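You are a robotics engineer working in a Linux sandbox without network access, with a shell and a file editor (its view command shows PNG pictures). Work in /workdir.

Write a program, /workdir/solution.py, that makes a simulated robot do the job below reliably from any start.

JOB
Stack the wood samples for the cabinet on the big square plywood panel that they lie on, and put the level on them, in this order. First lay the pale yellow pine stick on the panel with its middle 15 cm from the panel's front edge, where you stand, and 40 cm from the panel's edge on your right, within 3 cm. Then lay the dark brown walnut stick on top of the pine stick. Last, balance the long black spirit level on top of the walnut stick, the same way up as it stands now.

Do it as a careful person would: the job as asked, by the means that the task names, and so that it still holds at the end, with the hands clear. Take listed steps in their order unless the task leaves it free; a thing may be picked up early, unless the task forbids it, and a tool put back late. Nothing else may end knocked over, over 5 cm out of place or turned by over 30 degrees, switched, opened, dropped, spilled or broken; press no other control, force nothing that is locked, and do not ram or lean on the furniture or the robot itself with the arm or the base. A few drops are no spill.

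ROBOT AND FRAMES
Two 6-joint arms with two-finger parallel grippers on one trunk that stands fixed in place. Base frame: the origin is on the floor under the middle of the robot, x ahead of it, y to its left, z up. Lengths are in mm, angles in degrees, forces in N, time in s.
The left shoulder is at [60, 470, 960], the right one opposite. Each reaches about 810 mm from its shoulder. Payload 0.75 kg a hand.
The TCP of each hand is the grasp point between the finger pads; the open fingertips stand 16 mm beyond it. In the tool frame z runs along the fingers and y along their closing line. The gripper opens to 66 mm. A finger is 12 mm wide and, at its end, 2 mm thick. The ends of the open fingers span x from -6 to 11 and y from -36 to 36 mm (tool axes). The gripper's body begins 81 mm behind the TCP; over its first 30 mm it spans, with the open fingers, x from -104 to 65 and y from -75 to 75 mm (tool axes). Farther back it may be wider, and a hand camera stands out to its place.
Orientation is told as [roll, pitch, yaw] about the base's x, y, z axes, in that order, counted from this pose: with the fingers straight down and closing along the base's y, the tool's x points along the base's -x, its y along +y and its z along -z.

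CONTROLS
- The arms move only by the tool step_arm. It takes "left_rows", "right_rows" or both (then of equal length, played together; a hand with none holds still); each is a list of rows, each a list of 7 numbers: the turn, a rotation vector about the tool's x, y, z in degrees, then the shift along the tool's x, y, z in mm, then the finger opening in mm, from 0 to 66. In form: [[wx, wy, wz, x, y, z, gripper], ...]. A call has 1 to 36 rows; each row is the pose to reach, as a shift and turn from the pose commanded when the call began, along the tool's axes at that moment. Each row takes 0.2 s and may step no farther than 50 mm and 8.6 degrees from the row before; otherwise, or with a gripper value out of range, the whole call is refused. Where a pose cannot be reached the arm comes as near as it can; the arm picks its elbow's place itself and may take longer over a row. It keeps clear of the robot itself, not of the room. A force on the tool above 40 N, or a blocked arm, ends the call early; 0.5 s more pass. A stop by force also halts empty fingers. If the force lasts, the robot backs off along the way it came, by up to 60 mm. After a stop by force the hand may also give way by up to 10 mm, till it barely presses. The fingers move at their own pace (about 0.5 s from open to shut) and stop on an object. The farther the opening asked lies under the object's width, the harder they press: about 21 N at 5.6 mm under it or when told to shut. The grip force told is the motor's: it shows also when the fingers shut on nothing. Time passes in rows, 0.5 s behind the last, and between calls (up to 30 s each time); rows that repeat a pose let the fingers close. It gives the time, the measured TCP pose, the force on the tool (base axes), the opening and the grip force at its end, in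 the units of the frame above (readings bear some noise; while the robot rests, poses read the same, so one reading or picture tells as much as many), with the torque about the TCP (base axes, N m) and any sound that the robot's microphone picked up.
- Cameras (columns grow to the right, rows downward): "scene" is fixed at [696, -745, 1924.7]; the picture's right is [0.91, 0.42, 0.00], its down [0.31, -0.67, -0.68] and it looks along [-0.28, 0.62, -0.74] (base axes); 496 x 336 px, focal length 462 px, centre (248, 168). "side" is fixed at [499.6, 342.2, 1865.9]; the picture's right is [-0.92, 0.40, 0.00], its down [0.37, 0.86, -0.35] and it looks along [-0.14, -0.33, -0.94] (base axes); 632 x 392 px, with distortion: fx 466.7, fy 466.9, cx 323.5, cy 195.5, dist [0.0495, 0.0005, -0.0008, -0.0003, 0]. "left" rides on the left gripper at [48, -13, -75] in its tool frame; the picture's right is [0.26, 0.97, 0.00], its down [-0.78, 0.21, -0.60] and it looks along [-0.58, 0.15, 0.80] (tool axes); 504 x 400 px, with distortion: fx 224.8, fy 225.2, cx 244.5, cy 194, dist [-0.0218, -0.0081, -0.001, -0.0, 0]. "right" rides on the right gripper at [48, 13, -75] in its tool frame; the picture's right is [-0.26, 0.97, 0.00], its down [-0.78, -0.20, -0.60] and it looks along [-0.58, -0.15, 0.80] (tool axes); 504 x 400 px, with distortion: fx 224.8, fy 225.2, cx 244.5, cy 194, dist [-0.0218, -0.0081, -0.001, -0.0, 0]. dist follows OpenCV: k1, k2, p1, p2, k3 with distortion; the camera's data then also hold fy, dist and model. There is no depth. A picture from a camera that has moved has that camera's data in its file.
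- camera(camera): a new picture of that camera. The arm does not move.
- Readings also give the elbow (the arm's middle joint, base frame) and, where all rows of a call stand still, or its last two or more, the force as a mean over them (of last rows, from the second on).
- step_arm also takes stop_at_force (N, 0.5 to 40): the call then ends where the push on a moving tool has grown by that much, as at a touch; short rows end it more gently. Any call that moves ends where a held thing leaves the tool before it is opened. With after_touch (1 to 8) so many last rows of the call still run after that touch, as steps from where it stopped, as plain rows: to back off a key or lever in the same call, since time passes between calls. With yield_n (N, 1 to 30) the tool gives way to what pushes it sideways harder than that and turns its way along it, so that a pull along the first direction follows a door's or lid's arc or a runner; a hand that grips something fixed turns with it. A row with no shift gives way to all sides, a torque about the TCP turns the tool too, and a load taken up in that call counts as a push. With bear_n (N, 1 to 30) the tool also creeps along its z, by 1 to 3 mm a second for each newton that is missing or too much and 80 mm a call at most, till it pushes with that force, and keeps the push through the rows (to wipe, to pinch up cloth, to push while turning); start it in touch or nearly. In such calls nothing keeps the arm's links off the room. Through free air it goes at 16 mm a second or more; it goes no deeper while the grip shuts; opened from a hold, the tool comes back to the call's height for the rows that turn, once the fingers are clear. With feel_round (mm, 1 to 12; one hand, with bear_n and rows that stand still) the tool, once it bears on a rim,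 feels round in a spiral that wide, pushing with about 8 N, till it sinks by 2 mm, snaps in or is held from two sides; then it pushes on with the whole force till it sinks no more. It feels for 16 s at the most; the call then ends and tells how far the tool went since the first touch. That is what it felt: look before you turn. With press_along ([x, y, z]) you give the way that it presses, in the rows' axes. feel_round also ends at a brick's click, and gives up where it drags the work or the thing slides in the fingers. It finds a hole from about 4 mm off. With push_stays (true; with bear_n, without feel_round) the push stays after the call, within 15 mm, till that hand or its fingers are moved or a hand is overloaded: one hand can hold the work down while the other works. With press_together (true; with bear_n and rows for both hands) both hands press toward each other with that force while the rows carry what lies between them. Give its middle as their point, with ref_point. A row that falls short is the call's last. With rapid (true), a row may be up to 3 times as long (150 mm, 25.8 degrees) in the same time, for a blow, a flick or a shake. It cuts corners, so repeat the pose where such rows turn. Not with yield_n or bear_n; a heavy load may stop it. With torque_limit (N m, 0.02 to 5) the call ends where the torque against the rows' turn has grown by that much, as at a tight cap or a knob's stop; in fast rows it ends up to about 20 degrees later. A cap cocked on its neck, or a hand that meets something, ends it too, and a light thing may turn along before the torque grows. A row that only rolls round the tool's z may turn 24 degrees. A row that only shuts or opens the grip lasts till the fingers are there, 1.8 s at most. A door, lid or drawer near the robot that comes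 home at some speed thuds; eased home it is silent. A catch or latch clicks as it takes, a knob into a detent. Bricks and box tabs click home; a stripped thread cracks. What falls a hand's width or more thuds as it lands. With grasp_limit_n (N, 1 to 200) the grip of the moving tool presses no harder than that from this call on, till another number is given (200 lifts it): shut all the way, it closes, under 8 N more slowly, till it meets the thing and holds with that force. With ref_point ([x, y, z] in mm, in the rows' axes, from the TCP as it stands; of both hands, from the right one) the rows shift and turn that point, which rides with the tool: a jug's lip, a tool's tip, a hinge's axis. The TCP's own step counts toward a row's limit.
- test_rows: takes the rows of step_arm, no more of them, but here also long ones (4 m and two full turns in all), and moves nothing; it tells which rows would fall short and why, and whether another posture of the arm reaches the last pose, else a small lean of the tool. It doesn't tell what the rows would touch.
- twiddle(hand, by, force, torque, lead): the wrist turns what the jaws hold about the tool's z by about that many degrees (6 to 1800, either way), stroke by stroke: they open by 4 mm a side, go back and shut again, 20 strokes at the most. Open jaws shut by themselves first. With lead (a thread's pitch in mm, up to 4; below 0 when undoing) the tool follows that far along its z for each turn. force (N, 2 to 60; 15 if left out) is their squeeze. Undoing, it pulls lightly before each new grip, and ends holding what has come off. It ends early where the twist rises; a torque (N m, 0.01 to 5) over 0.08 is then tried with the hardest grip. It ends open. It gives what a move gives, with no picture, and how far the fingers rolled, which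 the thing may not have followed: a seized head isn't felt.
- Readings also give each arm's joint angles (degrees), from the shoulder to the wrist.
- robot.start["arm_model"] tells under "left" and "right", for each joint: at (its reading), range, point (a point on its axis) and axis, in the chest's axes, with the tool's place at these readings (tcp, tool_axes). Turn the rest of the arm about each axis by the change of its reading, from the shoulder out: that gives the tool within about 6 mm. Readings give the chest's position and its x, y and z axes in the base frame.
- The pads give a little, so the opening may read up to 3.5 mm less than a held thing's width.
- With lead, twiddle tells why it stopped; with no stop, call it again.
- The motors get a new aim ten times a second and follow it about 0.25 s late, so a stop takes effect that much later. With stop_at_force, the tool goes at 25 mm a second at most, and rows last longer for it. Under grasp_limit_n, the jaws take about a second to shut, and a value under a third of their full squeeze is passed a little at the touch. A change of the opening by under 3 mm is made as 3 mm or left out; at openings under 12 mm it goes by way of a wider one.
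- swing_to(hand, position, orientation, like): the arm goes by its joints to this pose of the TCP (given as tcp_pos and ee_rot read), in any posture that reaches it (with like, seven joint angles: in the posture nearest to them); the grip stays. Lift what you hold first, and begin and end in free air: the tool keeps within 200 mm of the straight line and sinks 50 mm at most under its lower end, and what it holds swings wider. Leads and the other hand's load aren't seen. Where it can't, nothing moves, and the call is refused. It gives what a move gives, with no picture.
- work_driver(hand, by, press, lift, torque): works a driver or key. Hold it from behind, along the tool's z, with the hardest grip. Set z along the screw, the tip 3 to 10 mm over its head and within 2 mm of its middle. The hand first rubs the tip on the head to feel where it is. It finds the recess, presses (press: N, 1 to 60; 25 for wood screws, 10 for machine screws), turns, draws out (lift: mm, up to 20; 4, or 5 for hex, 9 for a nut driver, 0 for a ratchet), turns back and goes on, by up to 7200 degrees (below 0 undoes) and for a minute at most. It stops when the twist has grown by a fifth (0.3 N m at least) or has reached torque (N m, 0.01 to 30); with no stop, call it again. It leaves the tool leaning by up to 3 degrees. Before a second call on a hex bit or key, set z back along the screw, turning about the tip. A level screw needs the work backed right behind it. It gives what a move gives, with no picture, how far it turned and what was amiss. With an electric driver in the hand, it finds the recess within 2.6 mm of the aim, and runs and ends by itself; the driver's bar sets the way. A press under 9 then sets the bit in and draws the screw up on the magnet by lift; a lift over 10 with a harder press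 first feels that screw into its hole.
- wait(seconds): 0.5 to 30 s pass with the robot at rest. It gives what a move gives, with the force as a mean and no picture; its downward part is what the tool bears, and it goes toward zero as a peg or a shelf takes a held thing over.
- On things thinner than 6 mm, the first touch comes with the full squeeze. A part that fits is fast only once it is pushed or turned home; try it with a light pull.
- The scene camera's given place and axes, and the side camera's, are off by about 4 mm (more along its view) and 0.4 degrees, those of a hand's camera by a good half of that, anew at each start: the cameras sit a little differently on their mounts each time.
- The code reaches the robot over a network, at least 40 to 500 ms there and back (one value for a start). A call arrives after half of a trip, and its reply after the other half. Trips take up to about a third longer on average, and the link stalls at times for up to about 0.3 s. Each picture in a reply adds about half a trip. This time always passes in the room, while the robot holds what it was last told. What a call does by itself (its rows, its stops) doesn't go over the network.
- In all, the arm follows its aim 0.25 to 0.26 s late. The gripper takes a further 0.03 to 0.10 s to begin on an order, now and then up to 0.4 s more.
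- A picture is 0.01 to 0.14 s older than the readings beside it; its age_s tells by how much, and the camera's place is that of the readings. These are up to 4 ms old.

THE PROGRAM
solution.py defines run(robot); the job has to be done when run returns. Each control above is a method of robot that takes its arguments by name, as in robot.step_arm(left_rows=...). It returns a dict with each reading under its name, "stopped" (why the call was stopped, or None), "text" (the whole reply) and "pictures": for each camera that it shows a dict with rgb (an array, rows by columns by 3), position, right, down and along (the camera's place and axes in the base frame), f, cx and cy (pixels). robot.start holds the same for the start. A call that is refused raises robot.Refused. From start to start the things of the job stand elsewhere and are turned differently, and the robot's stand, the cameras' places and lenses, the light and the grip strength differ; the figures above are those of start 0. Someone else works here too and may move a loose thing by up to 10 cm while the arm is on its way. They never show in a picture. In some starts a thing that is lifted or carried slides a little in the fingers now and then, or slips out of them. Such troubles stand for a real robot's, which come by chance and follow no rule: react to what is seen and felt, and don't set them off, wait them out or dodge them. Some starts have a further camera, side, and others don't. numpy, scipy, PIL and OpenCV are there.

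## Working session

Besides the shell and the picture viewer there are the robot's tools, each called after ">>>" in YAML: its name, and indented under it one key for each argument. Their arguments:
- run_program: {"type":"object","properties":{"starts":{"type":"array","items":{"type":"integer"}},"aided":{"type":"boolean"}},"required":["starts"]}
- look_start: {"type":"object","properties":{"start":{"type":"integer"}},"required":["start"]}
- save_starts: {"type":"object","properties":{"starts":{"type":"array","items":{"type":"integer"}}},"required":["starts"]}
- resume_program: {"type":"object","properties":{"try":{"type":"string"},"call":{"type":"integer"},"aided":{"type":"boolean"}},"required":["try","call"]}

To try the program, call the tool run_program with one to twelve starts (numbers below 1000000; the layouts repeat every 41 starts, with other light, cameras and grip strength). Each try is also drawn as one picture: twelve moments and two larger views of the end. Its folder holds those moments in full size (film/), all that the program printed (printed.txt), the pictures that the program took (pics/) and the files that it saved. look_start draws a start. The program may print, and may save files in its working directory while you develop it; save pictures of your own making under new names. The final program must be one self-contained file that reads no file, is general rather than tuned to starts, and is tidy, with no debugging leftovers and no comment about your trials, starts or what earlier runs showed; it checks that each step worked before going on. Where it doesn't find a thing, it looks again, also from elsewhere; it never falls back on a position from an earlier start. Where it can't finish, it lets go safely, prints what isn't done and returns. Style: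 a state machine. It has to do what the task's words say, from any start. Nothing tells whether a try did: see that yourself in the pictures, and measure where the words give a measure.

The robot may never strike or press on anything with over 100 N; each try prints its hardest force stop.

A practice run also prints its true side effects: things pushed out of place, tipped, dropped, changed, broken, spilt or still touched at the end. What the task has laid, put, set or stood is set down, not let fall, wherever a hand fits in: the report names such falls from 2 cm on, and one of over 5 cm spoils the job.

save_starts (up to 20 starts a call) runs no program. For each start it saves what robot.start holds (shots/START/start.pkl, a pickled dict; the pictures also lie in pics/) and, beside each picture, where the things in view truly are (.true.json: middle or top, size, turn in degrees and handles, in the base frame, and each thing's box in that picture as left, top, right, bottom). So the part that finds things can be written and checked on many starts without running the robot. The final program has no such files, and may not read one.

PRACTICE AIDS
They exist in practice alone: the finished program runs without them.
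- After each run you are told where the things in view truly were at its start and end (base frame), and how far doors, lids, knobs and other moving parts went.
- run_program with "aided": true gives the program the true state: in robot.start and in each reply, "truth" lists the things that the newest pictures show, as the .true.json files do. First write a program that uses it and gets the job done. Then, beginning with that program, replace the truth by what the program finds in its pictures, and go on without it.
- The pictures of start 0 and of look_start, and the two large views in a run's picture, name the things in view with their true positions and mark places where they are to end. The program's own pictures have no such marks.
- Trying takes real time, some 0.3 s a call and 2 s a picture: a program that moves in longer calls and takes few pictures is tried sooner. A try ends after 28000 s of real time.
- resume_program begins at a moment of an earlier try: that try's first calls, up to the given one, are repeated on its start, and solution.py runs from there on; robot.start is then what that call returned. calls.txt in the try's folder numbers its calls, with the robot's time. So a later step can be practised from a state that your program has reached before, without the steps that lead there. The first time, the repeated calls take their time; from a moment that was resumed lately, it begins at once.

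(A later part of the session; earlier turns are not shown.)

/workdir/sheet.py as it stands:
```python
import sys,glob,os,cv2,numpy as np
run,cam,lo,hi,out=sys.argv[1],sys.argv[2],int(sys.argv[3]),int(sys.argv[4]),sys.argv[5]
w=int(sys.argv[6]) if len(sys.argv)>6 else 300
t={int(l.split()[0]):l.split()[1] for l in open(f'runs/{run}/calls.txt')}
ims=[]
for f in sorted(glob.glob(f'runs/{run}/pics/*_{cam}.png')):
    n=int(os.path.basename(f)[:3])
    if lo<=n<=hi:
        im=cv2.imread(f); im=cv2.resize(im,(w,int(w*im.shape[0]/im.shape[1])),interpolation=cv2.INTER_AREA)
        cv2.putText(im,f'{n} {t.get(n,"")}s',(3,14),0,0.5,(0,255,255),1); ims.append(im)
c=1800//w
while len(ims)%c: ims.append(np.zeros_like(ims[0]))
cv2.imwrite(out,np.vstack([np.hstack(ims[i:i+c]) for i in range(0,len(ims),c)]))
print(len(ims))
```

```bash
cd /workdir; sed -n 1400,1920p solution.py
```

```text
        site = [stack[other] for other in ORDER[done:ORDER.index(name)]]
        return self.shifting(things, name, self.onward_costs(things[name], stack[name].pose)[2], site)

    def shifting(self, things, name, onward, site, wrong_way=False):
        """A few good moves that take a thing to a spot off the site, given what it costs to go on from each.

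        wrong_way marks the spots where the thing would lie better end for end.
        """
        thing, holds = things[name], self.holds_of(things[name])
        around = self.surroundings(things, name)
        kept_free = Surroundings(self.fixed, [other for other in things.values() if other is not thing] + site)
        spots, onward = holds.spots[:, 0], onward.copy()
        near = np.isfinite(onward)
        onward[near] += (np.where(kept_free.clear(carry(spots[near], thing.underside(10)), True), 0, np.inf)
                         + 0.3 * ~kept_free.clear(carry(spots[near], thing.underside(32)), True)
                         + 0.8 * ~look_up(self.world.in_sight, carry(spots[near], thing.underside())).all(-1)
                         + 0.3 * (name == "level") * ~self.on_panel(thing, spots[near], FALL_ROOM))
        usable = np.broadcast_to(np.isfinite(onward)[:, None], holds.spots.shape[:3])
        spots, reach = holds.spots[usable], holds.spot_costs[usable]
        onward = np.broadcast_to(onward[:, None] + LIFT_COST * wrong_way, usable.shape)
        onward = np.array([onward[usable], onward[:, ::-1][usable]])
        starts = np.array([thing.pose, thing.pose @ END_FOR_END])
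        travel = self.travel_cost(starts[:, None], spots)
        travel[travel < 0.012] = np.inf  # it lies there already
        source = self.source_costs(thing)
        for index in zip(*np.nonzero(np.isfinite(source))):
            tool = starts[index[0]] @ holds.leans[index[1]] @ holds.tools[index[2]]
            source[index] += np.where(np.isfinite(around.opening_for(thing, tool)[1]), 0, np.inf)
        moves = []
        for dragged in (True, False) if thing.bottom < PANEL_TOP + 5 else (False,):
            first = source.min(1) + holds.drag_costs if dragged else source[:, 0] + holds.lift_costs
            costs = first[:, None] + reach + travel[..., None]
            best = costs.argmin(2)
            totals = costs.min(2) + onward
            ends, places = np.unravel_index(np.argsort(totals, None)[:np.isfinite(totals).sum()], totals.shape)
            if dragged:
                smooth = self.slides(thing, starts[ends], spots[places], holds.tools[best[ends, places], 0, 3], around)
                ends, places = ends[smooth], places[smooth]
            found = []
            for end, place in list(zip(ends, places))[:150]:
                if len(found) < 2 and all(self.travel_cost(move.target, spots[place]) > 0.08 for move in found):
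                    hold = best[end, place]
                    lean = holds.leans[source[end, :, hold].argmin() if dragged else 0]
                    move = Move(thing.at(starts[end]), holds.arms[hold], holds.tools[hold], lean, spots[place],
                                dragged, costs[end, place, hold])
                    if self.complete(move, around, around):
                        found.append(move)
            moves += found
        return moves

    def slides(self, thing, starts, ends, shifts, around):
        """Which drags, each gripped at its shift from the middle, keep well clear and on the panel."""
        swing = wrap(yaw_of(ends) - yaw_of(starts))
        grips = [poses[:, :3, 3] + shifts[:, None] * poses[:, :3, 0] for poses in (starts, ends)]
        good = np.abs(swing) < 95
        for share in np.linspace(0.08, 0.92, 11):
            poses = flat_pose(*(grips[0] + share * (grips[1] - grips[0]))[good].T,
                              yaw_of(starts[good]) + share * swing[good])
            poses[:, :3, 3] -= shifts[good, None] * poses[:, :3, 0]
            swept = carry(poses, thing.underside(6 * min(1.0, 3 * share)))
            good[good] = around.clear(swept, True) & self.on_panel(thing, poses)
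        return good

    def rightings(self, level, poses, side, margin):
        """For each hold that can stand the toppled level up, the move and its cost at each of the poses."""
        holds, around = self.holds_of(level), self.surroundings(self.world.things, level.name)
        lean = raised(leaning(level, -side * CORNER_ROLL), -3)
        turns = rolling_up(level, side, 5)
        for hold in holds.for_righting:
            move = Move(level, holds.arms[hold], holds.tools[hold], lean, level.pose @ turns[-1], True, 0.0,
                        vial_side=side)
            path = [move.grasp(np.eye(4), hover_height(level)), *move.grasp(turns), move.grasp(turns[-1]) @ BACK_OFF]
            tools = poses[..., None, :, :] @ np.array(path)
            slack = move.arm.slack(tools).min(-1)
            good = (slack > margin) & self.on_panel(level, poses @ turns[-1], FALL_ROOM + margin)
            good[good] = (around.clear(carry(tools[good], gripper_points(FULL_OPENING)), margin > 0).all(-1)
                          & around.clear(carry(tools[good][:, -1], HAND_ROOM), margin > 0)
                          & around.clear(carry(poses[good] @ turns[-1], level.underside(12)), margin > 0))
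            yield move, np.where(good, holds.lift_costs[hold] + ramp(slack, 50, 0) / 2, np.inf)

    def standing_up(self, level, margin):
        """The best move that stands the toppled level up where it lies, as a list of one or none."""
        moves = []
        for end, side in ((level, 1), (level.at(level.pose @ END_FOR_END), -1)):
            for move, costs in self.rightings(end, end.pose[None], side, margin):
                move.cost = costs[0]
                moves += [move] * bool(np.isfinite(move.cost) and level.bottom < PANEL_TOP + 5)
        return sorted(moves, key=lambda move: move.cost)[:1]

    def righting(self):
        """The fewest moves that stand the toppled level up, or None."""
        things, self.leeway = self.world.things, 0.0
        level = things["level"]
        left, right = (np.min([costs for _, costs in self.rightings(level, self.holds_of(level).spots, side, 15.0)], 0)
                       for side in (1, -1))
        direct = np.minimum(left, right[:, ::-1])
        onward = self.relayed_costs(level, from_spot=direct.min(1))[1]
        wrong_way = np.isinf(direct) & np.isfinite(direct[:, ::-1])
        ways = [([], level)]
        for _ in range(4):
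            plans = [moves + [last] for moves, end in ways for last in self.standing_up(end, 10.0 if moves else 0.0)]
            if plans:
                return min(plans, key=lambda moves: sum(move.cost for move in moves))
            ways = [(moves + [move], end.at(move.target @ inverse(move.thing.pose) @ end.pose))
                    for moves, end in ways[:16]
                    for move in self.shifting(things | {"level": end}, "level", onward, [], wrong_way)]
        return None

    def search(self, leeway, patience):
        """The moves that finish the job, or None.  All but the first have this much room to spare."""
        things = dict(self.world.things)
        done = layers_done(things, self.world.goal)
        queue, serial, reached = [], itertools.count(), {}

        def offer(things, done, yaw, moves):
            spent = sum(move.cost for move in moves)
            loose = [(*things[name].middle, yaw_of(things[name].pose) % 180) for name in ORDER[done:]]
            state = (yaw, *np.round(loose).ravel())
            if spent > reached.get(state, np.inf) - 0.3:
                return
            reached[state] = spent
            guesses = self.estimates(things, done, yaw)
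            ahead = sum(as_it_lies for as_it_lies, _ in guesses.values())
            if np.isfinite(ahead):
                extras = {name: moved - as_it_lies + 0.01 for name, (as_it_lies, moved) in guesses.items()}
                for name, extra in ({None: 0.0} | extras).items():
                    if np.isfinite(extra):
                        rank = spent + 1.3 * (ahead + extra)
                        heapq.heappush(queue, (rank, next(serial), things, done, yaw, moves, name))

        if done:
            offer(things, done, yaw_of(things[ORDER[done - 1]].pose), [])
        for yaw in range(0, 180, 10):
            if not done or abs(wrap(yaw - yaw_of(things["pine"].pose), 180)) > 7:
                offer(things, 0, yaw, [])
        for _ in range(patience):
            if not queue:
                break
            *_, things, done, yaw, moves, name = heapq.heappop(queue)
            if done == len(ORDER):
                return moves
            thing = things[name or ORDER[done]]
            if any(other.lies_on(thing) for other in things.values()):
                continue
            self.leeway = leeway if moves else 0.0
            for move in self.clearing(things, done, yaw, name) if name else self.stacking(things, done, yaw):
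                offer(things | {thing.name: thing.at(move.target)}, done + (name is None), yaw, moves + [move])
        return None

    def plan(self):
        """The moves that finish the job, or None.

        Things never land quite as planned, so a plan should leave room; it may use that room up
        where it would otherwise grow longer than the last plan.
        """
        self.prepare()
        if self.world.things["level"].toppled:
            return self.righting()
        plans = []
        for leeway, patience in ((7.0, 1500), (3.0, 800), (0.0, 3000)):
            plans += filter(None, [self.search(leeway, patience)])
            if plans and (len(plans[-1]) <= self.moves_left or not self.moves_left):
                break
        if not plans:  # with their shadows, obstacles look larger than they are
            self.prepare(trim=2)
            plans += filter(None, [self.search(0.0, 1500)])
        best = min(plans, key=len, default=None)
        self.moves_left = len(best) - 1 if best else 0
        return best


# ---------------------------------------------------------------- the job

MAX_MOVES, MAX_UPSETS, MAX_NEW_GRIPS = 30, 15, 3
LOOK_HEIGHT = 80.0  # of the tool over its grasp, for the first look
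HOVER_GAP = 16.0  # between a held thing and its place, while it is lined up
GIVE = 10.0  # by which a stretched arm that carries a thing is drawn in when friction stops it
LOOKOUTS = (("right", 260, 450, 25), ("left", 300, 400, 35), ("right", 350, 300, 50), ("right", 230, 520, -15),
            ("left", 260, 470, 0))  # hand, x, y outward, heading inward
STEPS = ("the pine stick does not lie at its place on the panel", "the walnut stick does not lie on the pine stick",
         "the level does not rest on the walnut stick")


class State(Enum):
    SURVEY = auto()
    SEARCH = auto()
    PLAN = auto()
    APPROACH = auto()
    GRASP = auto()
    STAND_UP = auto()
    DRAG = auto()
    LIFT = auto()
    CARRY = auto()
    LINE_UP = auto()
    SET_DOWN = auto()
    RELEASE = auto()
    RECOVER = auto()
    INSPECT = auto()
    GIVE_UP = auto()
    END = auto()


class Job:
    """The state machine.  Each state has a method of its name, which returns the next state."""

    def __init__(self, robot):
        self.body = Body(robot)
        self.world = World(self.body)
        self.planner = Planner(self.world)
        self.move = None
        self.origin = None  # where a lifted thing can be put back
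        self.moves = self.upsets = self.searches = self.new_grips = 0
        self.trouble = "the things did not stay where they were put"

    def run(self):
        state = State.SURVEY
        while state is not State.END:
            state = self.step(state)

    def step(self, state):
        try:
            return getattr(self, state.name.lower())()
        except Upset as upset:
            self.trouble = str(upset)
            self.upsets += 1
            return State.RECOVER if self.upsets <= MAX_UPSETS + 3 else State.GIVE_UP

    # Helpers

    @property
    def arm(self):
        return self.move.arm

    @property
    def clear_height(self):
        """A height of the tool at which the fingers pass over everything."""
        return max([PANEL_TOP + TALL_OBSTACLE] + [thing.top for thing in self.world.things.values()]) + 60

    def park(self, arm):
        if self.body.miss(arm, arm.parked) > 40:
            self.body.rise(arm, self.clear_height)
            self.body.move(arm, arm.parked, 40, 8)

    def lookout(self):
        """An arm and a pose from which its camera sees the panel, or a long face of the toppled level."""
        if self.world.vial_hidden:
            level, distance = self.world.things["level"], (130, 70)[self.searches % 2]
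            facing = [level.pose @ make_pose((0, -side * distance, 0), tool_axes(90 * side)) for side in (1, -1)]
            ways = itertools.product(self.body.arms.values(), [at_height(pose, PANEL_TOP + 170) for pose in facing])
            return max(ways, key=lambda way: way[0].slack(way[1]))
        hand, x, y, heading = LOOKOUTS[self.searches % len(LOOKOUTS)]
        arm = self.body.arms[hand]
        return arm, make_pose((x, y * arm.outward, PANEL_TOP + 290), tool_axes(-heading * arm.outward, 12))

    def look(self, fixed=True):
        moved = self.world.look(self.arm, self.move.thing, fixed)
        if moved:
            raise Upset(f"the {moved[0]} was not where it had been")

    def check_grip(self):
        if not self.arm.grips(self.move.thing):
            raise Upset(f"the {self.move.thing.name} is not in the fingers")

    def target(self):
        """Where the held thing is to lie, going by where its support has last been seen."""
        move = self.move
        if not move.support:
            return move.target
        support = self.world.things[move.support]
        yaw = yaw_of(move.target) + wrap(yaw_of(support.pose) - yaw_of(move.target), 180)
        return flat_pose(*support.middle[:2], support.top + move.thing.size[2] / 2, yaw)

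    def feel_for_panel(self, grasp):
        """Find the tool's true height by touching the panel with the open fingers, and go to the grasp anew."""
        arm, lag = self.arm, 0.0
        for _ in range(16):
            if lag >= (2.5 if arm.lift_force > PRESSING else 22):
                arm.error[2] += max(PANEL_TOP - carry(arm.tool, gripper_points(arm.opening))[:, 2].min(), 0)
                self.body.move(arm, at_height(arm.tool, max(arm.tool[2, 3] + 3, grasp[2, 3])), 5)
                return
            lag = self.body.sink(arm, at_height(grasp, arm.tool[2, 3]), lag)
        raise Upset("the fingers did not find the panel")

    def hoist(self, shortfall=0.0):
        """Rise till all of the held thing is at its travelling height, however it sits in the fingers."""
        thing = self.move.thing
        lacking = self.move.travel_z - thing.size[2] / 2 - thing.bottom
        if lacking > shortfall:
            self.body.rise(self.arm, self.arm.tool[2, 3] + lacking, give=GIVE)
            self.check_grip()

    def carry_over_target(self):
        """Carry the held thing a stretch at a time, and see after each whether it has slid."""
        arm, height = self.arm, self.move.travel_z
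        path = arm.between(arm.tool, at_height(self.target(), height) @ inverse(arm.in_tool), 20, 3) @ arm.in_tool
        for stretch in split(path, 5):
            self.hoist(8.0)
            self.body.move(arm, at_height(stretch[-1], height) @ inverse(arm.in_tool), 20, 3, give=GIVE)
            self.check_grip()
            self.world.watch(arm)

    def tool_over_target(self, gap):
        return raised(self.target() @ inverse(self.arm.in_tool), gap)

    def off_target(self):
        """The held thing's shift and turn from its target, in the target's axes."""
        return change_between(np.eye(4), inverse(self.target()) @ self.move.thing.pose)

    def misfit(self):
        """How badly the held thing is lined up over its target; under 1 is good."""
        along, across, gap, *angles = self.off_target()
        allowed = 3.0 if self.move.support else 6.0
        return max(abs(across) / allowed, abs(along) / 8, gap / (HOVER_GAP + 10), np.linalg.norm(angles) / allowed)

    # States

    def survey(self):
        self.move = None
        for arm in self.body.arms.values():
            self.park(arm)
        self.world.survey()
        return State.PLAN

    def search(self):
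        """Look with a hand camera, from another place each time."""
        if self.searches >= 2 * len(LOOKOUTS):
            return State.GIVE_UP
        arm, lookout = self.lookout()
        self.searches += 1
        arm.opening = FULL_OPENING
        self.body.move(arm, lookout, 40, 8)
        self.world.survey(arm)
        self.park(arm)
        return State.PLAN

    def plan(self):
        if not self.world.complete:
            self.trouble = "not all of the things and the panel's corner could be found"
            return State.SEARCH
        if layers_done(self.world.things, self.world.goal) == len(ORDER):
            return State.END
        if self.moves >= MAX_MOVES or self.upsets >= MAX_UPSETS:
            return State.GIVE_UP
        moves = self.planner.plan()
        if not moves:
            self.trouble = "no way was found to bring the things to the stack"
            return State.SEARCH
        self.move = moves[0]
        self.origin = None if self.move.dragged else self.move.thing.pose
        self.moves += 1
        self.searches = 0
        self.world.things[self.move.thing.name] = self.move.thing
        return State.APPROACH

    def approach(self):
        move, arm, thing = self.move, self.arm, self.move.thing
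        arm.opening = move.opening
        high = move.grasp(thing.pose, LOOK_HEIGHT)
        self.body.move(arm, at_height(high, max(self.clear_height, high[2, 3]) + 15), 40, 8)
        self.body.move(arm, high)
        self.look()
        hover = move.grasp(thing.pose, hover_height(thing))
        self.body.move(arm, hover, 15)
        self.body.settle(arm, hover, 4.0)
        self.look(fixed=False)
        self.body.settle(arm, move.grasp(thing.pose, hover_height(thing)), 4.0)
        return State.GRASP

    def grasp(self):
        move, arm, thing = self.move, self.arm, self.move.thing
        grasp = move.grasp(thing.pose)
        self.body.move(arm, move.grasp(thing.pose, 12), 10)
        self.body.move(arm, grasp, 5)
        self.body.settle(arm, grasp)
        if self.body.miss(arm, grasp) > 10:
            raise Upset(f"the fingers did not get round the {thing.name}")
        if thing.toppled:  # it is so low that a small error in height would make the fingers miss it
            self.feel_for_panel(grasp)
        elif arm.lift_force > PRESSING:  # a fingertip touches the panel
            self.body.move(arm, raised(arm.tool, 4), 5)
        self.body.grip(arm, 0.0)
        self.check_grip()
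        if move.vial_side:
            return State.STAND_UP
        arm.take_up(thing)
        return State.DRAG if move.dragged else State.LIFT

    def stand_up(self):
        """Roll the toppled level past its balance point, just over the panel; let go, it settles on its foot."""
        move, arm, thing = self.move, self.arm, self.move.thing
        poses = thing.pose @ rolling_up(thing, move.vial_side, 4)
        arm.held, arm.in_tool = thing, inverse(move.grasp(np.eye(4)))
        self.body.rise(arm, arm.tool[2, 3] + HOVER_GAP, 5.0)
        for pose in poses[1:]:
            self.body.move(arm, raised(move.grasp(pose), HOVER_GAP), 5, 3)
            self.check_grip()
        self.body.settle(arm, raised(move.grasp(poses[-1]), HOVER_GAP), 5.0)
        return State.SET_DOWN

    def drag(self):
        """Slide the thing over the panel, easing it up a little so as not to press on it."""
        arm = self.arm
        height = arm.tool[2, 3] + 3
        for stretch in split(arm.between(arm.tool, self.move.target @ self.move.hold, 10, 2), 4):
            self.body.move(arm, at_height(stretch[-1], height), 10, 2)
            self.check_grip()
            if arm.lift_force > PRESSING:
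                height = max(height, arm.tool[2, 3] + 5)
        self.body.settle(arm, at_height(stretch[-1], height), 8.0, 2)
        return State.SET_DOWN

    def lift(self):
        thing = self.move.thing
        self.hoist()
        self.look()
        over_top = inverse(self.arm.in_tool)[2, 3] - thing.size[2] / 2
        if over_top > 6 and self.new_grips < MAX_NEW_GRIPS:
            self.new_grips += 1
            raise Upset(f"the {thing.name} slid down to the fingertips")
        return State.CARRY

    def carry(self):
        self.carry_over_target()
        return State.LINE_UP

    def line_up(self):
        for _ in range(4):
            self.look()
            if self.misfit() < 1:
                return State.SET_DOWN
            for _ in range(6):
                if self.misfit() > 0.7:
                    gap = np.clip(self.off_target()[2], 9.0, HOVER_GAP)
                    self.body.move(self.arm, self.tool_over_target(gap), 10, 3)
            self.check_grip()
        if self.misfit() > 2.5:
            raise Upset(f"the {self.move.thing.name} could not be lined up with its place")
        return State.SET_DOWN

    def set_down(self):
        """Lower the thing in short steps till the arm no longer follows them.

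        Friction alone can stall the arm for a while, so a long stall is needed where neither the
        force nor the height tells of a touch.
        """
        arm, lag = self.arm, 0.0
        for _ in range(60):
            gap = self.move.thing.middle[2] - self.target()[2, 3]
            felt = arm.lift_force > (PRESSING if gap < 12 else FIRM)
            if lag >= (2.5 if felt else 14 if gap < 5 else 45):
                return State.RELEASE
            if gap < (-16 if self.move.support else -45):
                break
            lag = self.body.sink(arm, self.tool_over_target(gap) if gap > 7 else arm.tool, lag)
            self.check_grip()
        raise Upset(f"the {self.move.thing.name} did not come to rest on its place")

    def release(self):
        move, arm, thing = self.move, self.arm, self.move.thing
        arm.held = None
        thing.pose = flat_pose(*thing.middle[:2], self.target()[2, 3], yaw_of(thing.pose))
        self.body.grip(arm, move.release_opening)
        if move.vial_side:
            self.body.move(arm, arm.tool @ BACK_OFF, 6)
        self.body.rise(arm, arm.tool[2, 3] + hover_height(thing), 8.0)
        return State.INSPECT if move.vial_side else State.SURVEY

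    def recover(self):
        """Put a thing that is still held back where it was, else right where it is, and look again."""
        if not self.move:
            return State.SURVEY
        move, arm, thing = self.move, self.arm, self.move.thing
        self.planner.shun(move)
        if not (arm.held and arm.grips(thing)):
            arm.held = None
            self.body.grip(arm, move.opening)
            return State.INSPECT
        if move.vial_side:
            return State.RELEASE
        origin, self.origin, move.support = self.origin, None, None
        if origin is None:
            move.target = flat_pose(*thing.middle[:2], PANEL_TOP + thing.size[2] / 2, yaw_of(thing.pose))
            return State.SET_DOWN
        move.target = origin
        if np.linalg.norm(self.off_target()[:2]) > 20 or abs(self.off_target()[5]) > 6:
            self.carry_over_target()
        self.body.move(arm, self.tool_over_target(HOVER_GAP + 8), 10, 3)
        return State.LINE_UP

    def inspect(self):
        """Find the thing of the last move anew, with the hand's camera above where it has been."""
        arm, thing = self.arm, self.move.thing
        over = flat_pose(*thing.middle, yaw_of(thing.pose)) @ self.move.hold
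        self.body.rise(arm, self.clear_height)
        self.body.move(arm, at_height(over, self.clear_height + 30), 40, 8)
        self.world.things.pop(thing.name, None)
        self.world.survey(arm)
        return State.SURVEY

    def give_up(self):
        for arm in self.body.arms.values():
            with contextlib.suppress(Upset):
                if arm.held:
                    self.body.grip(arm, self.move.opening)
                self.park(arm)
        done = layers_done(self.world.things, self.world.goal) if self.world.corner_seen else 0
        print(f"Not done: {'; '.join(STEPS[done:])}. The last trouble was that {self.trouble}.")
        return State.END


def run(robot):
    Job(robot).run()
```

View /workdir/v/s200.png

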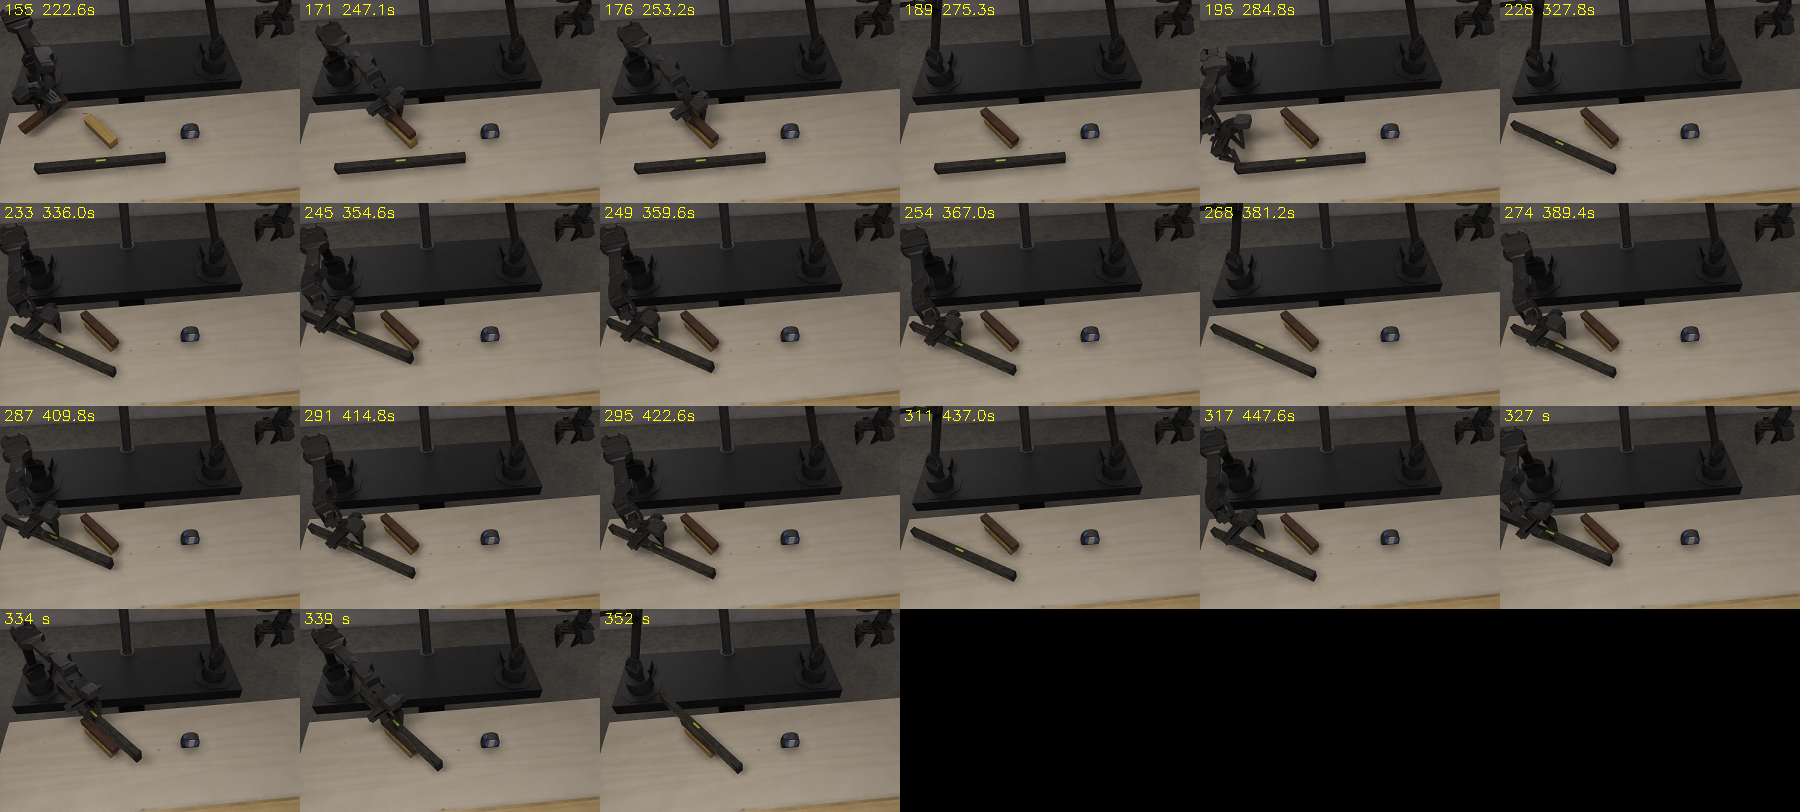

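```bash
cd /workdir; python sheet.py 042_start200 right 230 345 v/s200r.png 300
```

```text
18
```

View /workdir/v/s200r.png

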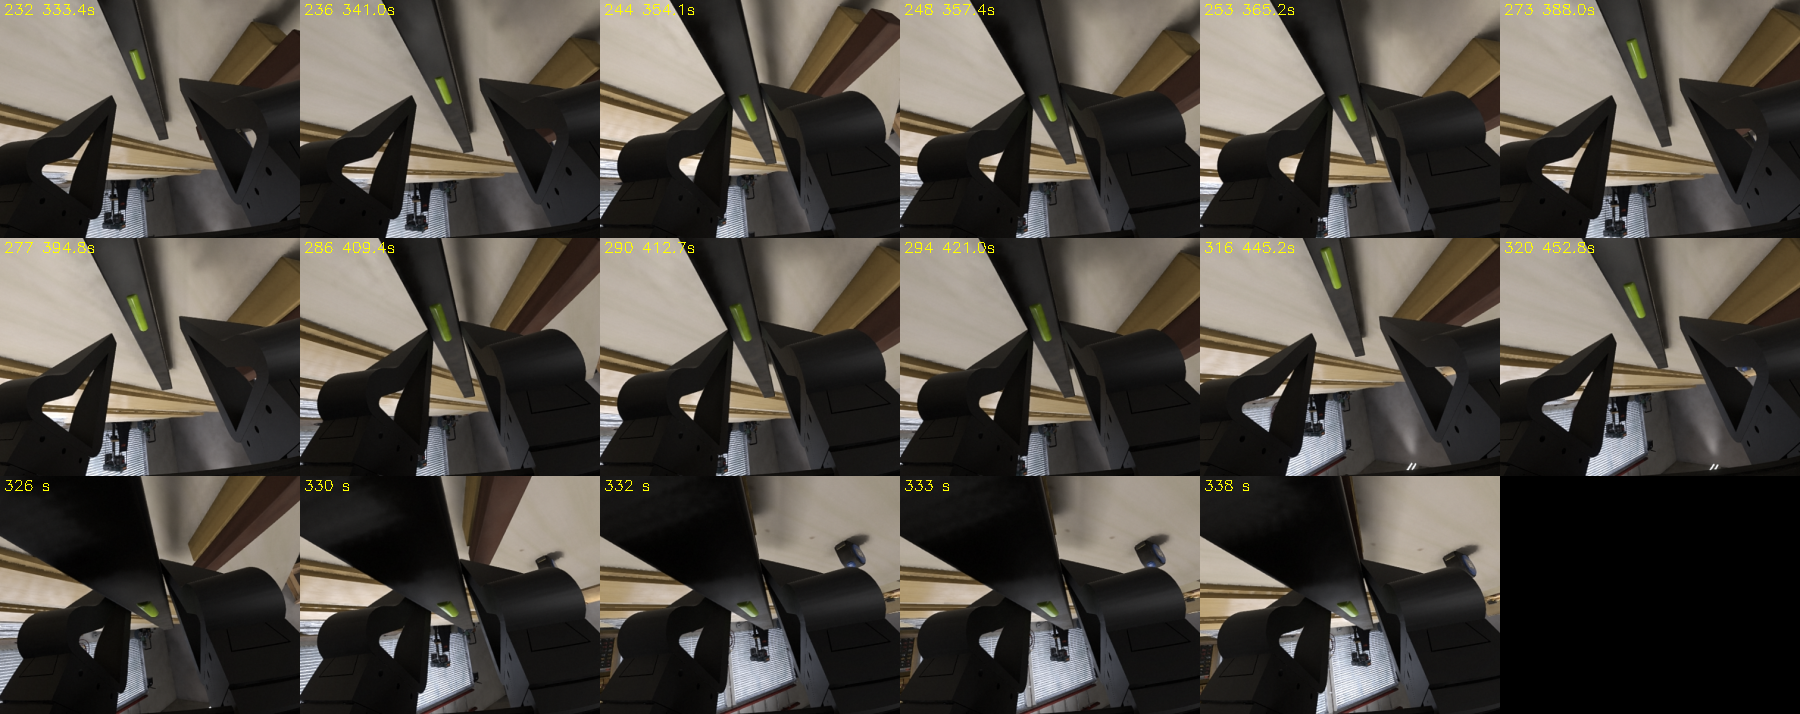

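```bash
cd /workdir; cat > seq.py <<'EOF'
import glob,os,sys,re
for d in sorted(glob.glob('runs/04[0-9]_*')):
    p=sorted((int(os.path.basename(f)[:3]),os.path.basename(f)[4:-4]) for f in glob.glob(d+'/pics/*.png'))
    p=[x for x in p if x[0]>0]
    groups=[]
    for n,c in p:
        if groups and n==groups[-1][-1][0]+1: groups[-1].append((n,c))
        else: groups.append([(n,c)])
    s=''
    for g in groups:
        cams=[c for _,c in g]; h=[c for c in cams if c in('left','right')]
        if not h: s+=' | '
        elif len(cams)==1: s+='w'
        elif cams[0] in('left','right'): s+=cams[0][0].upper()
        else: s+='[I%d]'%g[0][0]
    side=os.path.exists(d+'/pics/000_side.png')
    print(d[5:],'side' if side else '    ',s)
EOF
python seq.py
```

```text
040_start176 side  | LwLwwwwwwwLL | RwRwR | R | Rw | RwRwRR | 
040_start177 side  | Lw[I31] | Rw | Lw | LwLwwwwLL | LwLwLL | Lw | LwLwLL | 
040_start178 side  | Rw | LwLwwwwwwLL | RwRwRR | Lw | Rw[I196] | RwRwRR | 
040_start179 side  | Rw | Lw | RwRwwwRR | RwRwwwR | R | RwRwwwwwRR | 
040_start180 side  | LwLwwwwwLL | Lw | RwRwwRR | RwRwwRR | LwLwwwLL | RwRwwRRR | 
040_start181 side  | RwRwwRR | RwRwwRR | Rw | RwRwwRRR | 
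040_start182 side  | Rw | LwLwwwwwLw |  | RwRwwwRR | RwRwwwwRR | RwRwwRR | 
040_start183 side  | LwLwwwwwLL | RwRwwRR | Lw | LwLwwwLL | 
040_start184 side  | Rw | LwLwwwLL | LwLLL | Lw | LwLwLL | 
040_start185 side  | Lw | LwLwwwwLL | RwRwwwRR | RwRRR | 
040_start186 side  | LwLwwwLL | Lw | LwLwLL | Lw[I160] | LwLLL | 
040_start187 side  | Lw | Rw | RwRwwwRR | RwRwwwwwRR | Rw | RwRwRRR | 
041_start188 side  | Rw | Lw | RwRwwwwwR | R | RwRwwRR | RwRwRR | 
041_start189 side  | RwRwwR | R | RwRwRR | Rw | RwRwwwwRR | 
041_start190 side  | RwRwwRR | RwRwwwwRw |  | w | ww | wwwwRR | 
041_start191 side  | LwLwwwwwLL | RwRwRR | Rw | RwRwRR | 
041_start192 side  | Rw | LwLwwwLL | LwLwwLL | Lw | LwLwLL | 
041_start193 side  | Rw | Lw | RwRwwwRR | RwRwwRR | RwRwwRR | 
041_start194 side  | Lw | RwRwwwwRR | RwRwwwwwRR | Rw | Rw[I220] | RwRwwwRR | 
041_start195 side  | Lw | Lww | wwwwwwLL | RwRwwwwwwRR | LwLwwwwwwwLL | 
041_start196 side  | Lww | wwwwwwLL | RwRwwwRR | Lw | RwRwRR | 
041_start197 side  | Lw | Rw | RwRwwwRR | RwRwwwRR | Rw | RwRwwRR | 
041_start198 side  | Rw | Lw | RwRwwwRR | RwRwwwwRR | RwRwwRR | 
041_start199 side  | Rw | LwLwwwwwLL | RwRwwwRR | RwRR | RwRwwRR | 
042_start200 side  | Rw | Lw | RwRwwwRR | RwRwwwwwRR | Rw | RwRRR | RwRRR | RwRwRR | 
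042_start201 side  | Lw | RwRwwwwwwRR | RwRwwwwRR | Rw | RwRwwwwRR | 
042_start202 side  | LwLwwwwwwLL | RwRwwRR | Rw | RwRwRR | 
042_start203 side  | Lw | LwLwwwLL | w | w | LwLwLL | LwLwwwwwLL | 
042_start204 side  | LwLwwwwwwLL | RwRwwwwRR | Lw | LwLwwLL | 
042_start205 side  | LwLwLL | LwLwLL | Lw | LwLwLL | 
042_start206 side  | Rw | LwLwwwwwwLL | RwRwwRR | RwRwRR | 
042_start207 side  | Lw | RwRwwwwwRR | RwRwwwRR | Rw | RwRwwRR | 
042_start208 side  | Lww | wwwwwwLL | RwRwwRR | Rw | RwRwRR | 
042_start209 side  | Rw | LwLwwwLL | LwLwwLL | Lw | LwLwLL | 
042_start210 side  | LwLwwwwwwLL | RwRwwwRR | Rw | RwRwRR | 
042_start211 side  | Rw | Lw | RwRwwwwRR | RwRwwwRR | Rw | RwRwwwwRR | 
```

```bash
cd /workdir; for r in 040_start176 041_start190 042_start203 042_start208 040_start182; do echo $r; ls runs/$r/pics | grep png | sed 's/.png//; s/_scene/S/; s/_side/s/; s/_left/L/; s/_right/R/' | tr '\n' ' '; echo; done
```

```text
040_start176
000L 000R 000S 000s 005S 006s 010L 011S 012s 014L 021L 022S 023s 025L 027L 030L 032L 034L 037L 039L 041L 042L 043S 044s 047L 048S 049s 063S 064s 069R 070S 071s 073R 084R 085S 086s 088R 090R 091R 093S 094s 096R 097S 098s 110S 111s 116R 117S 118s 120R 142S 143s 147R 148S 149s 151R 159R 160S 161s 163R 166R 167R 168S 169s 172R 173S 174s 185S 186s 
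041_start190
000L 000R 000S 000s 003S 004s 008R 009S 010s 013R 025R 026S 027s 029R 032R 034R 035R 036S 037s 040R 041S 042s 056S 057s 062R 063S 064s 066R 074R 075S 076s 078R 081R 083R 086R 088R 089R 090S 091s 095R 097S 098s 110S 111s 114R 116S 117s 119R 128R 130S 131s 133R 136R 139R 141R 143R 144R 145S 146s 148R 149S 150s 164S 165s 
042_start203
000L 000R 000S 000s 005S 006s 011L 012S 013s 016L 039S 040s 044L 045S 046s 048L 056L 057S 058s 060L 062L 065L 067L 068L 069S 070s 072L 073S 074s 091S 092s 095R 097S 098s 100R 127S 128s 133L 134S 135s 139L 151L 152S 153s 155L 157L 158L 159S 160s 164L 165S 166s 182S 183s 187L 188S 189s 192L 200L 201S 202s 205L 208L 210L 213L 215L 217L 218L 219S 220s 223L 224S 225s 240S 241s 
042_start208
000L 000R 000S 000s 005S 006s 011L 012S 013s 015L 022L 024S 025s 027L 030L 032L 034L 037L 039L 042L 043L 044S 045s 047L 048S 049s 065S 066s 071R 072S 073s 075R 084R 085S 086s 088R 090R 093R 094R 095S 096s 098R 099S 100s 110S 111s 116R 117S 118s 121R 147S 148s 152R 153S 154s 158R 167R 168S 169s 171R 173R 174R 175S 176s 179R 180S 181s 191S 192s 
040_start182
000L 000R 000S 000s 005S 006s 011R 012S 013s 015R 040S 041s 045L 046S 047s 052L 061L 062S 063s 065L 068L 070L 073L 075L 078L 079L 080S 081s 084L 086S 087s 101S 102s 107R 108S 109s 111R 120R 121S 122s 124R 126R 129R 131R 132R 133S 134s 138R 139S 140s 154S 155s 159R 160S 161s 163R 170R 171S 172s 174R 176R 178R 181R 183R 184R 185S 186s 188R 189S 190s 201S 202s 206R 207S 208s 213R 221R 222S 223s 225R 227R 229R 230R 231S 232s 238R 239S 240s 254S 255s 
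```

```bash
cd /workdir; sed -i "s/if groups and n==groups\[-1\]\[-1\]\[0\]+1:/if groups and (n==groups[-1][-1][0]+1 or n==groups[-1][-1][0]+2 and c in('scene','side')):/" seq.py; python seq.py
python - <<'EOF'
import cv2,glob,os,numpy as np
rows=[]
for run,n in (('040_start177',31),('040_start178',196),('040_start186',160),('041_start194',220)):
    fs=sorted(glob.glob(f'/workdir/runs/{run}/pics/*.png'))
    idx=[i for i,f in enumerate(fs) if int(os.path.basename(f)[:3])==n][0]
    sel=[f for f in fs[idx-4:idx+3] if 'side' not in f]
    ims=[]
    for f in sel:
        im=cv2.resize(cv2.imread(f),(360,270),interpolation=cv2.INTER_AREA); cv2.putText(im,run[4:]+' '+os.path.basename(f),(3,14),0,0.5,(0,255,255),1); ims.append(im)
    while len(ims)<5: ims.append(np.zeros_like(ims[0]))
    rows.append(np.hstack(ims[:5]))
cv2.imwrite('/workdir/v/insp.png',np.vstack(rows))
EOF
```

```text
040_start176 side  | LwLwwwwwwwLL | RwRwRR | Rw | RwRwRR | 
040_start177 side  | Lw[I31] | Rw | Lw | LwLwwwwLL | LwLwLL | Lw | LwLwLL | 
040_start178 side  | Rw | LwLwwwwwwLL | RwRwRR | Lw | Rw[I196] | RwRwRR | 
040_start179 side  | Rw | Lw | RwRwwwRR | RwRwwwRR | RwRwwwwwRR | 
040_start180 side  | LwLwwwwwLL | Lw | RwRwwRR | RwRwwRR | LwLwwwLL | RwRwwRRR | 
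040_start181 side  | RwRwwRR | RwRwwRR | Rw | RwRwwRRR | 
040_start182 side  | Rw | LwLwwwwwLL | RwRwwwRR | RwRwwwwRR | RwRwwRR | 
040_start183 side  | LwLwwwwwLL | RwRwwRR | Lw | LwLwwwLL | 
040_start184 side  | Rw | LwLwwwLL | LwLLL | Lw | LwLwLL | 
040_start185 side  | Lw | LwLwwwwLL | RwRwwwRR | RwRRR | 
040_start186 side  | LwLwwwLL | Lw | LwLwLL | Lw[I160] | LwLLL | 
040_start187 side  | Lw | Rw | RwRwwwRR | RwRwwwwwRR | Rw | RwRwRRR | 
041_start188 side  | Rw | Lw | RwRwwwwwRR | RwRwwRR | RwRwRR | 
041_start189 side  | RwRwwRR | RwRwRR | Rw | RwRwwwwRR | 
041_start190 side  | RwRwwRR | RwRwwwwRR | RwRwwwwRR | 
041_start191 side  | LwLwwwwwLL | RwRwRR | Rw | RwRwRR | 
041_start192 side  | Rw | LwLwwwLL | LwLwwLL | Lw | LwLwLL | 
041_start193 side  | Rw | Lw | RwRwwwRR | RwRwwRR | RwRwwRR | 
041_start194 side  | Lw | RwRwwwwRR | RwRwwwwwRR | Rw | Rw[I220] | RwRwwwRR | 
041_start195 side  | Lw | LwLwwwwwwLL | RwRwwwwwwRR | LwLwwwwwwwLL | 
041_start196 side  | LwLwwwwwwLL | RwRwwwRR | Lw | RwRwRR | 
041_start197 side  | Lw | Rw | RwRwwwRR | RwRwwwRR | Rw | RwRwwRR | 
041_start198 side  | Rw | Lw | RwRwwwRR | RwRwwwwRR | RwRwwRR | 
041_start199 side  | Rw | LwLwwwwwLL | RwRwwwRR | RwRR | RwRwwRR | 
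042_start200 side  | Rw | Lw | RwRwwwRR | RwRwwwwwRR | Rw | RwRRR | RwRRR | RwRwRR | 
042_start201 side  | Lw | RwRwwwwwwRR | RwRwwwwRR | Rw | RwRwwwwRR | 
042_start202 side  | LwLwwwwwwLL | RwRwwRR | Rw | RwRwRR | 
042_start203 side  | Lw | LwLwwwLL | Rw | LwLwLL | LwLwwwwwLL | 
042_start204 side  | LwLwwwwwwLL | RwRwwwwRR | Lw | LwLwwLL | 
042_start205 side  | LwLwLL | LwLwLL | Lw | LwLwLL | 
042_start206 side  | Rw | LwLwwwwwwLL | RwRwwRR | RwRwRR | 
042_start207 side  | Lw | RwRwwwwwRR | RwRwwwRR | Rw | RwRwwRR | 
042_start208 side  | LwLwwwwwwLL | RwRwwRR | Rw | RwRwRR | 
042_start209 side  | Rw | LwLwwwLL | LwLwwLL | Lw | LwLwLL | 
042_start210 side  | LwLwwwwwwLL | RwRwwwRR | Rw | RwRwRR | 
042_start211 side  | Rw | Lw | RwRwwwwRR | RwRwwwRR | Rw | RwRwwwwRR | 
```

View /workdir/v/insp.png

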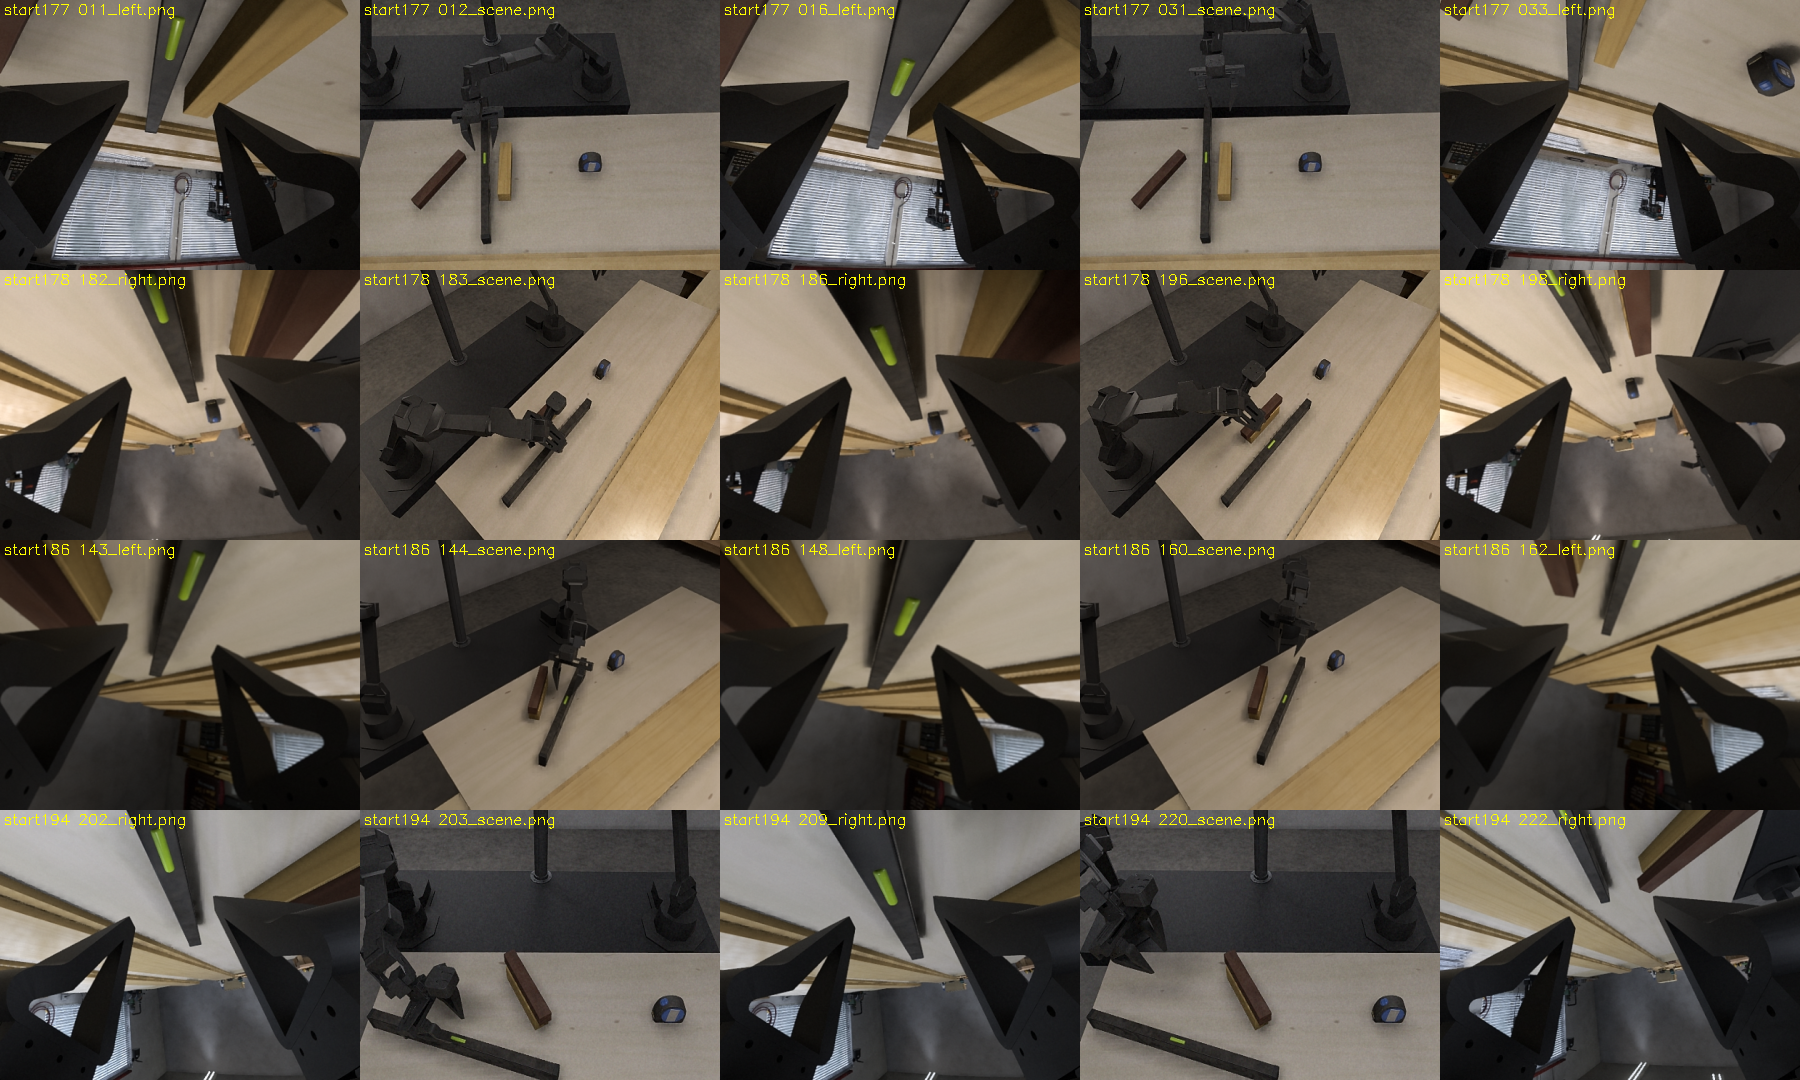

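```bash
cd /workdir; python sheet.py 041_start199 right 150 400 v/a.png 300; python sheet.py 040_start180 scene 1 400 v/b.png 225; python -c "
import cv2,numpy as np
cv2.imwrite('v/ab.png',np.vstack([cv2.imread('v/a.png'),cv2.imread('v/b.png')]))"
```

```text
18
32
```

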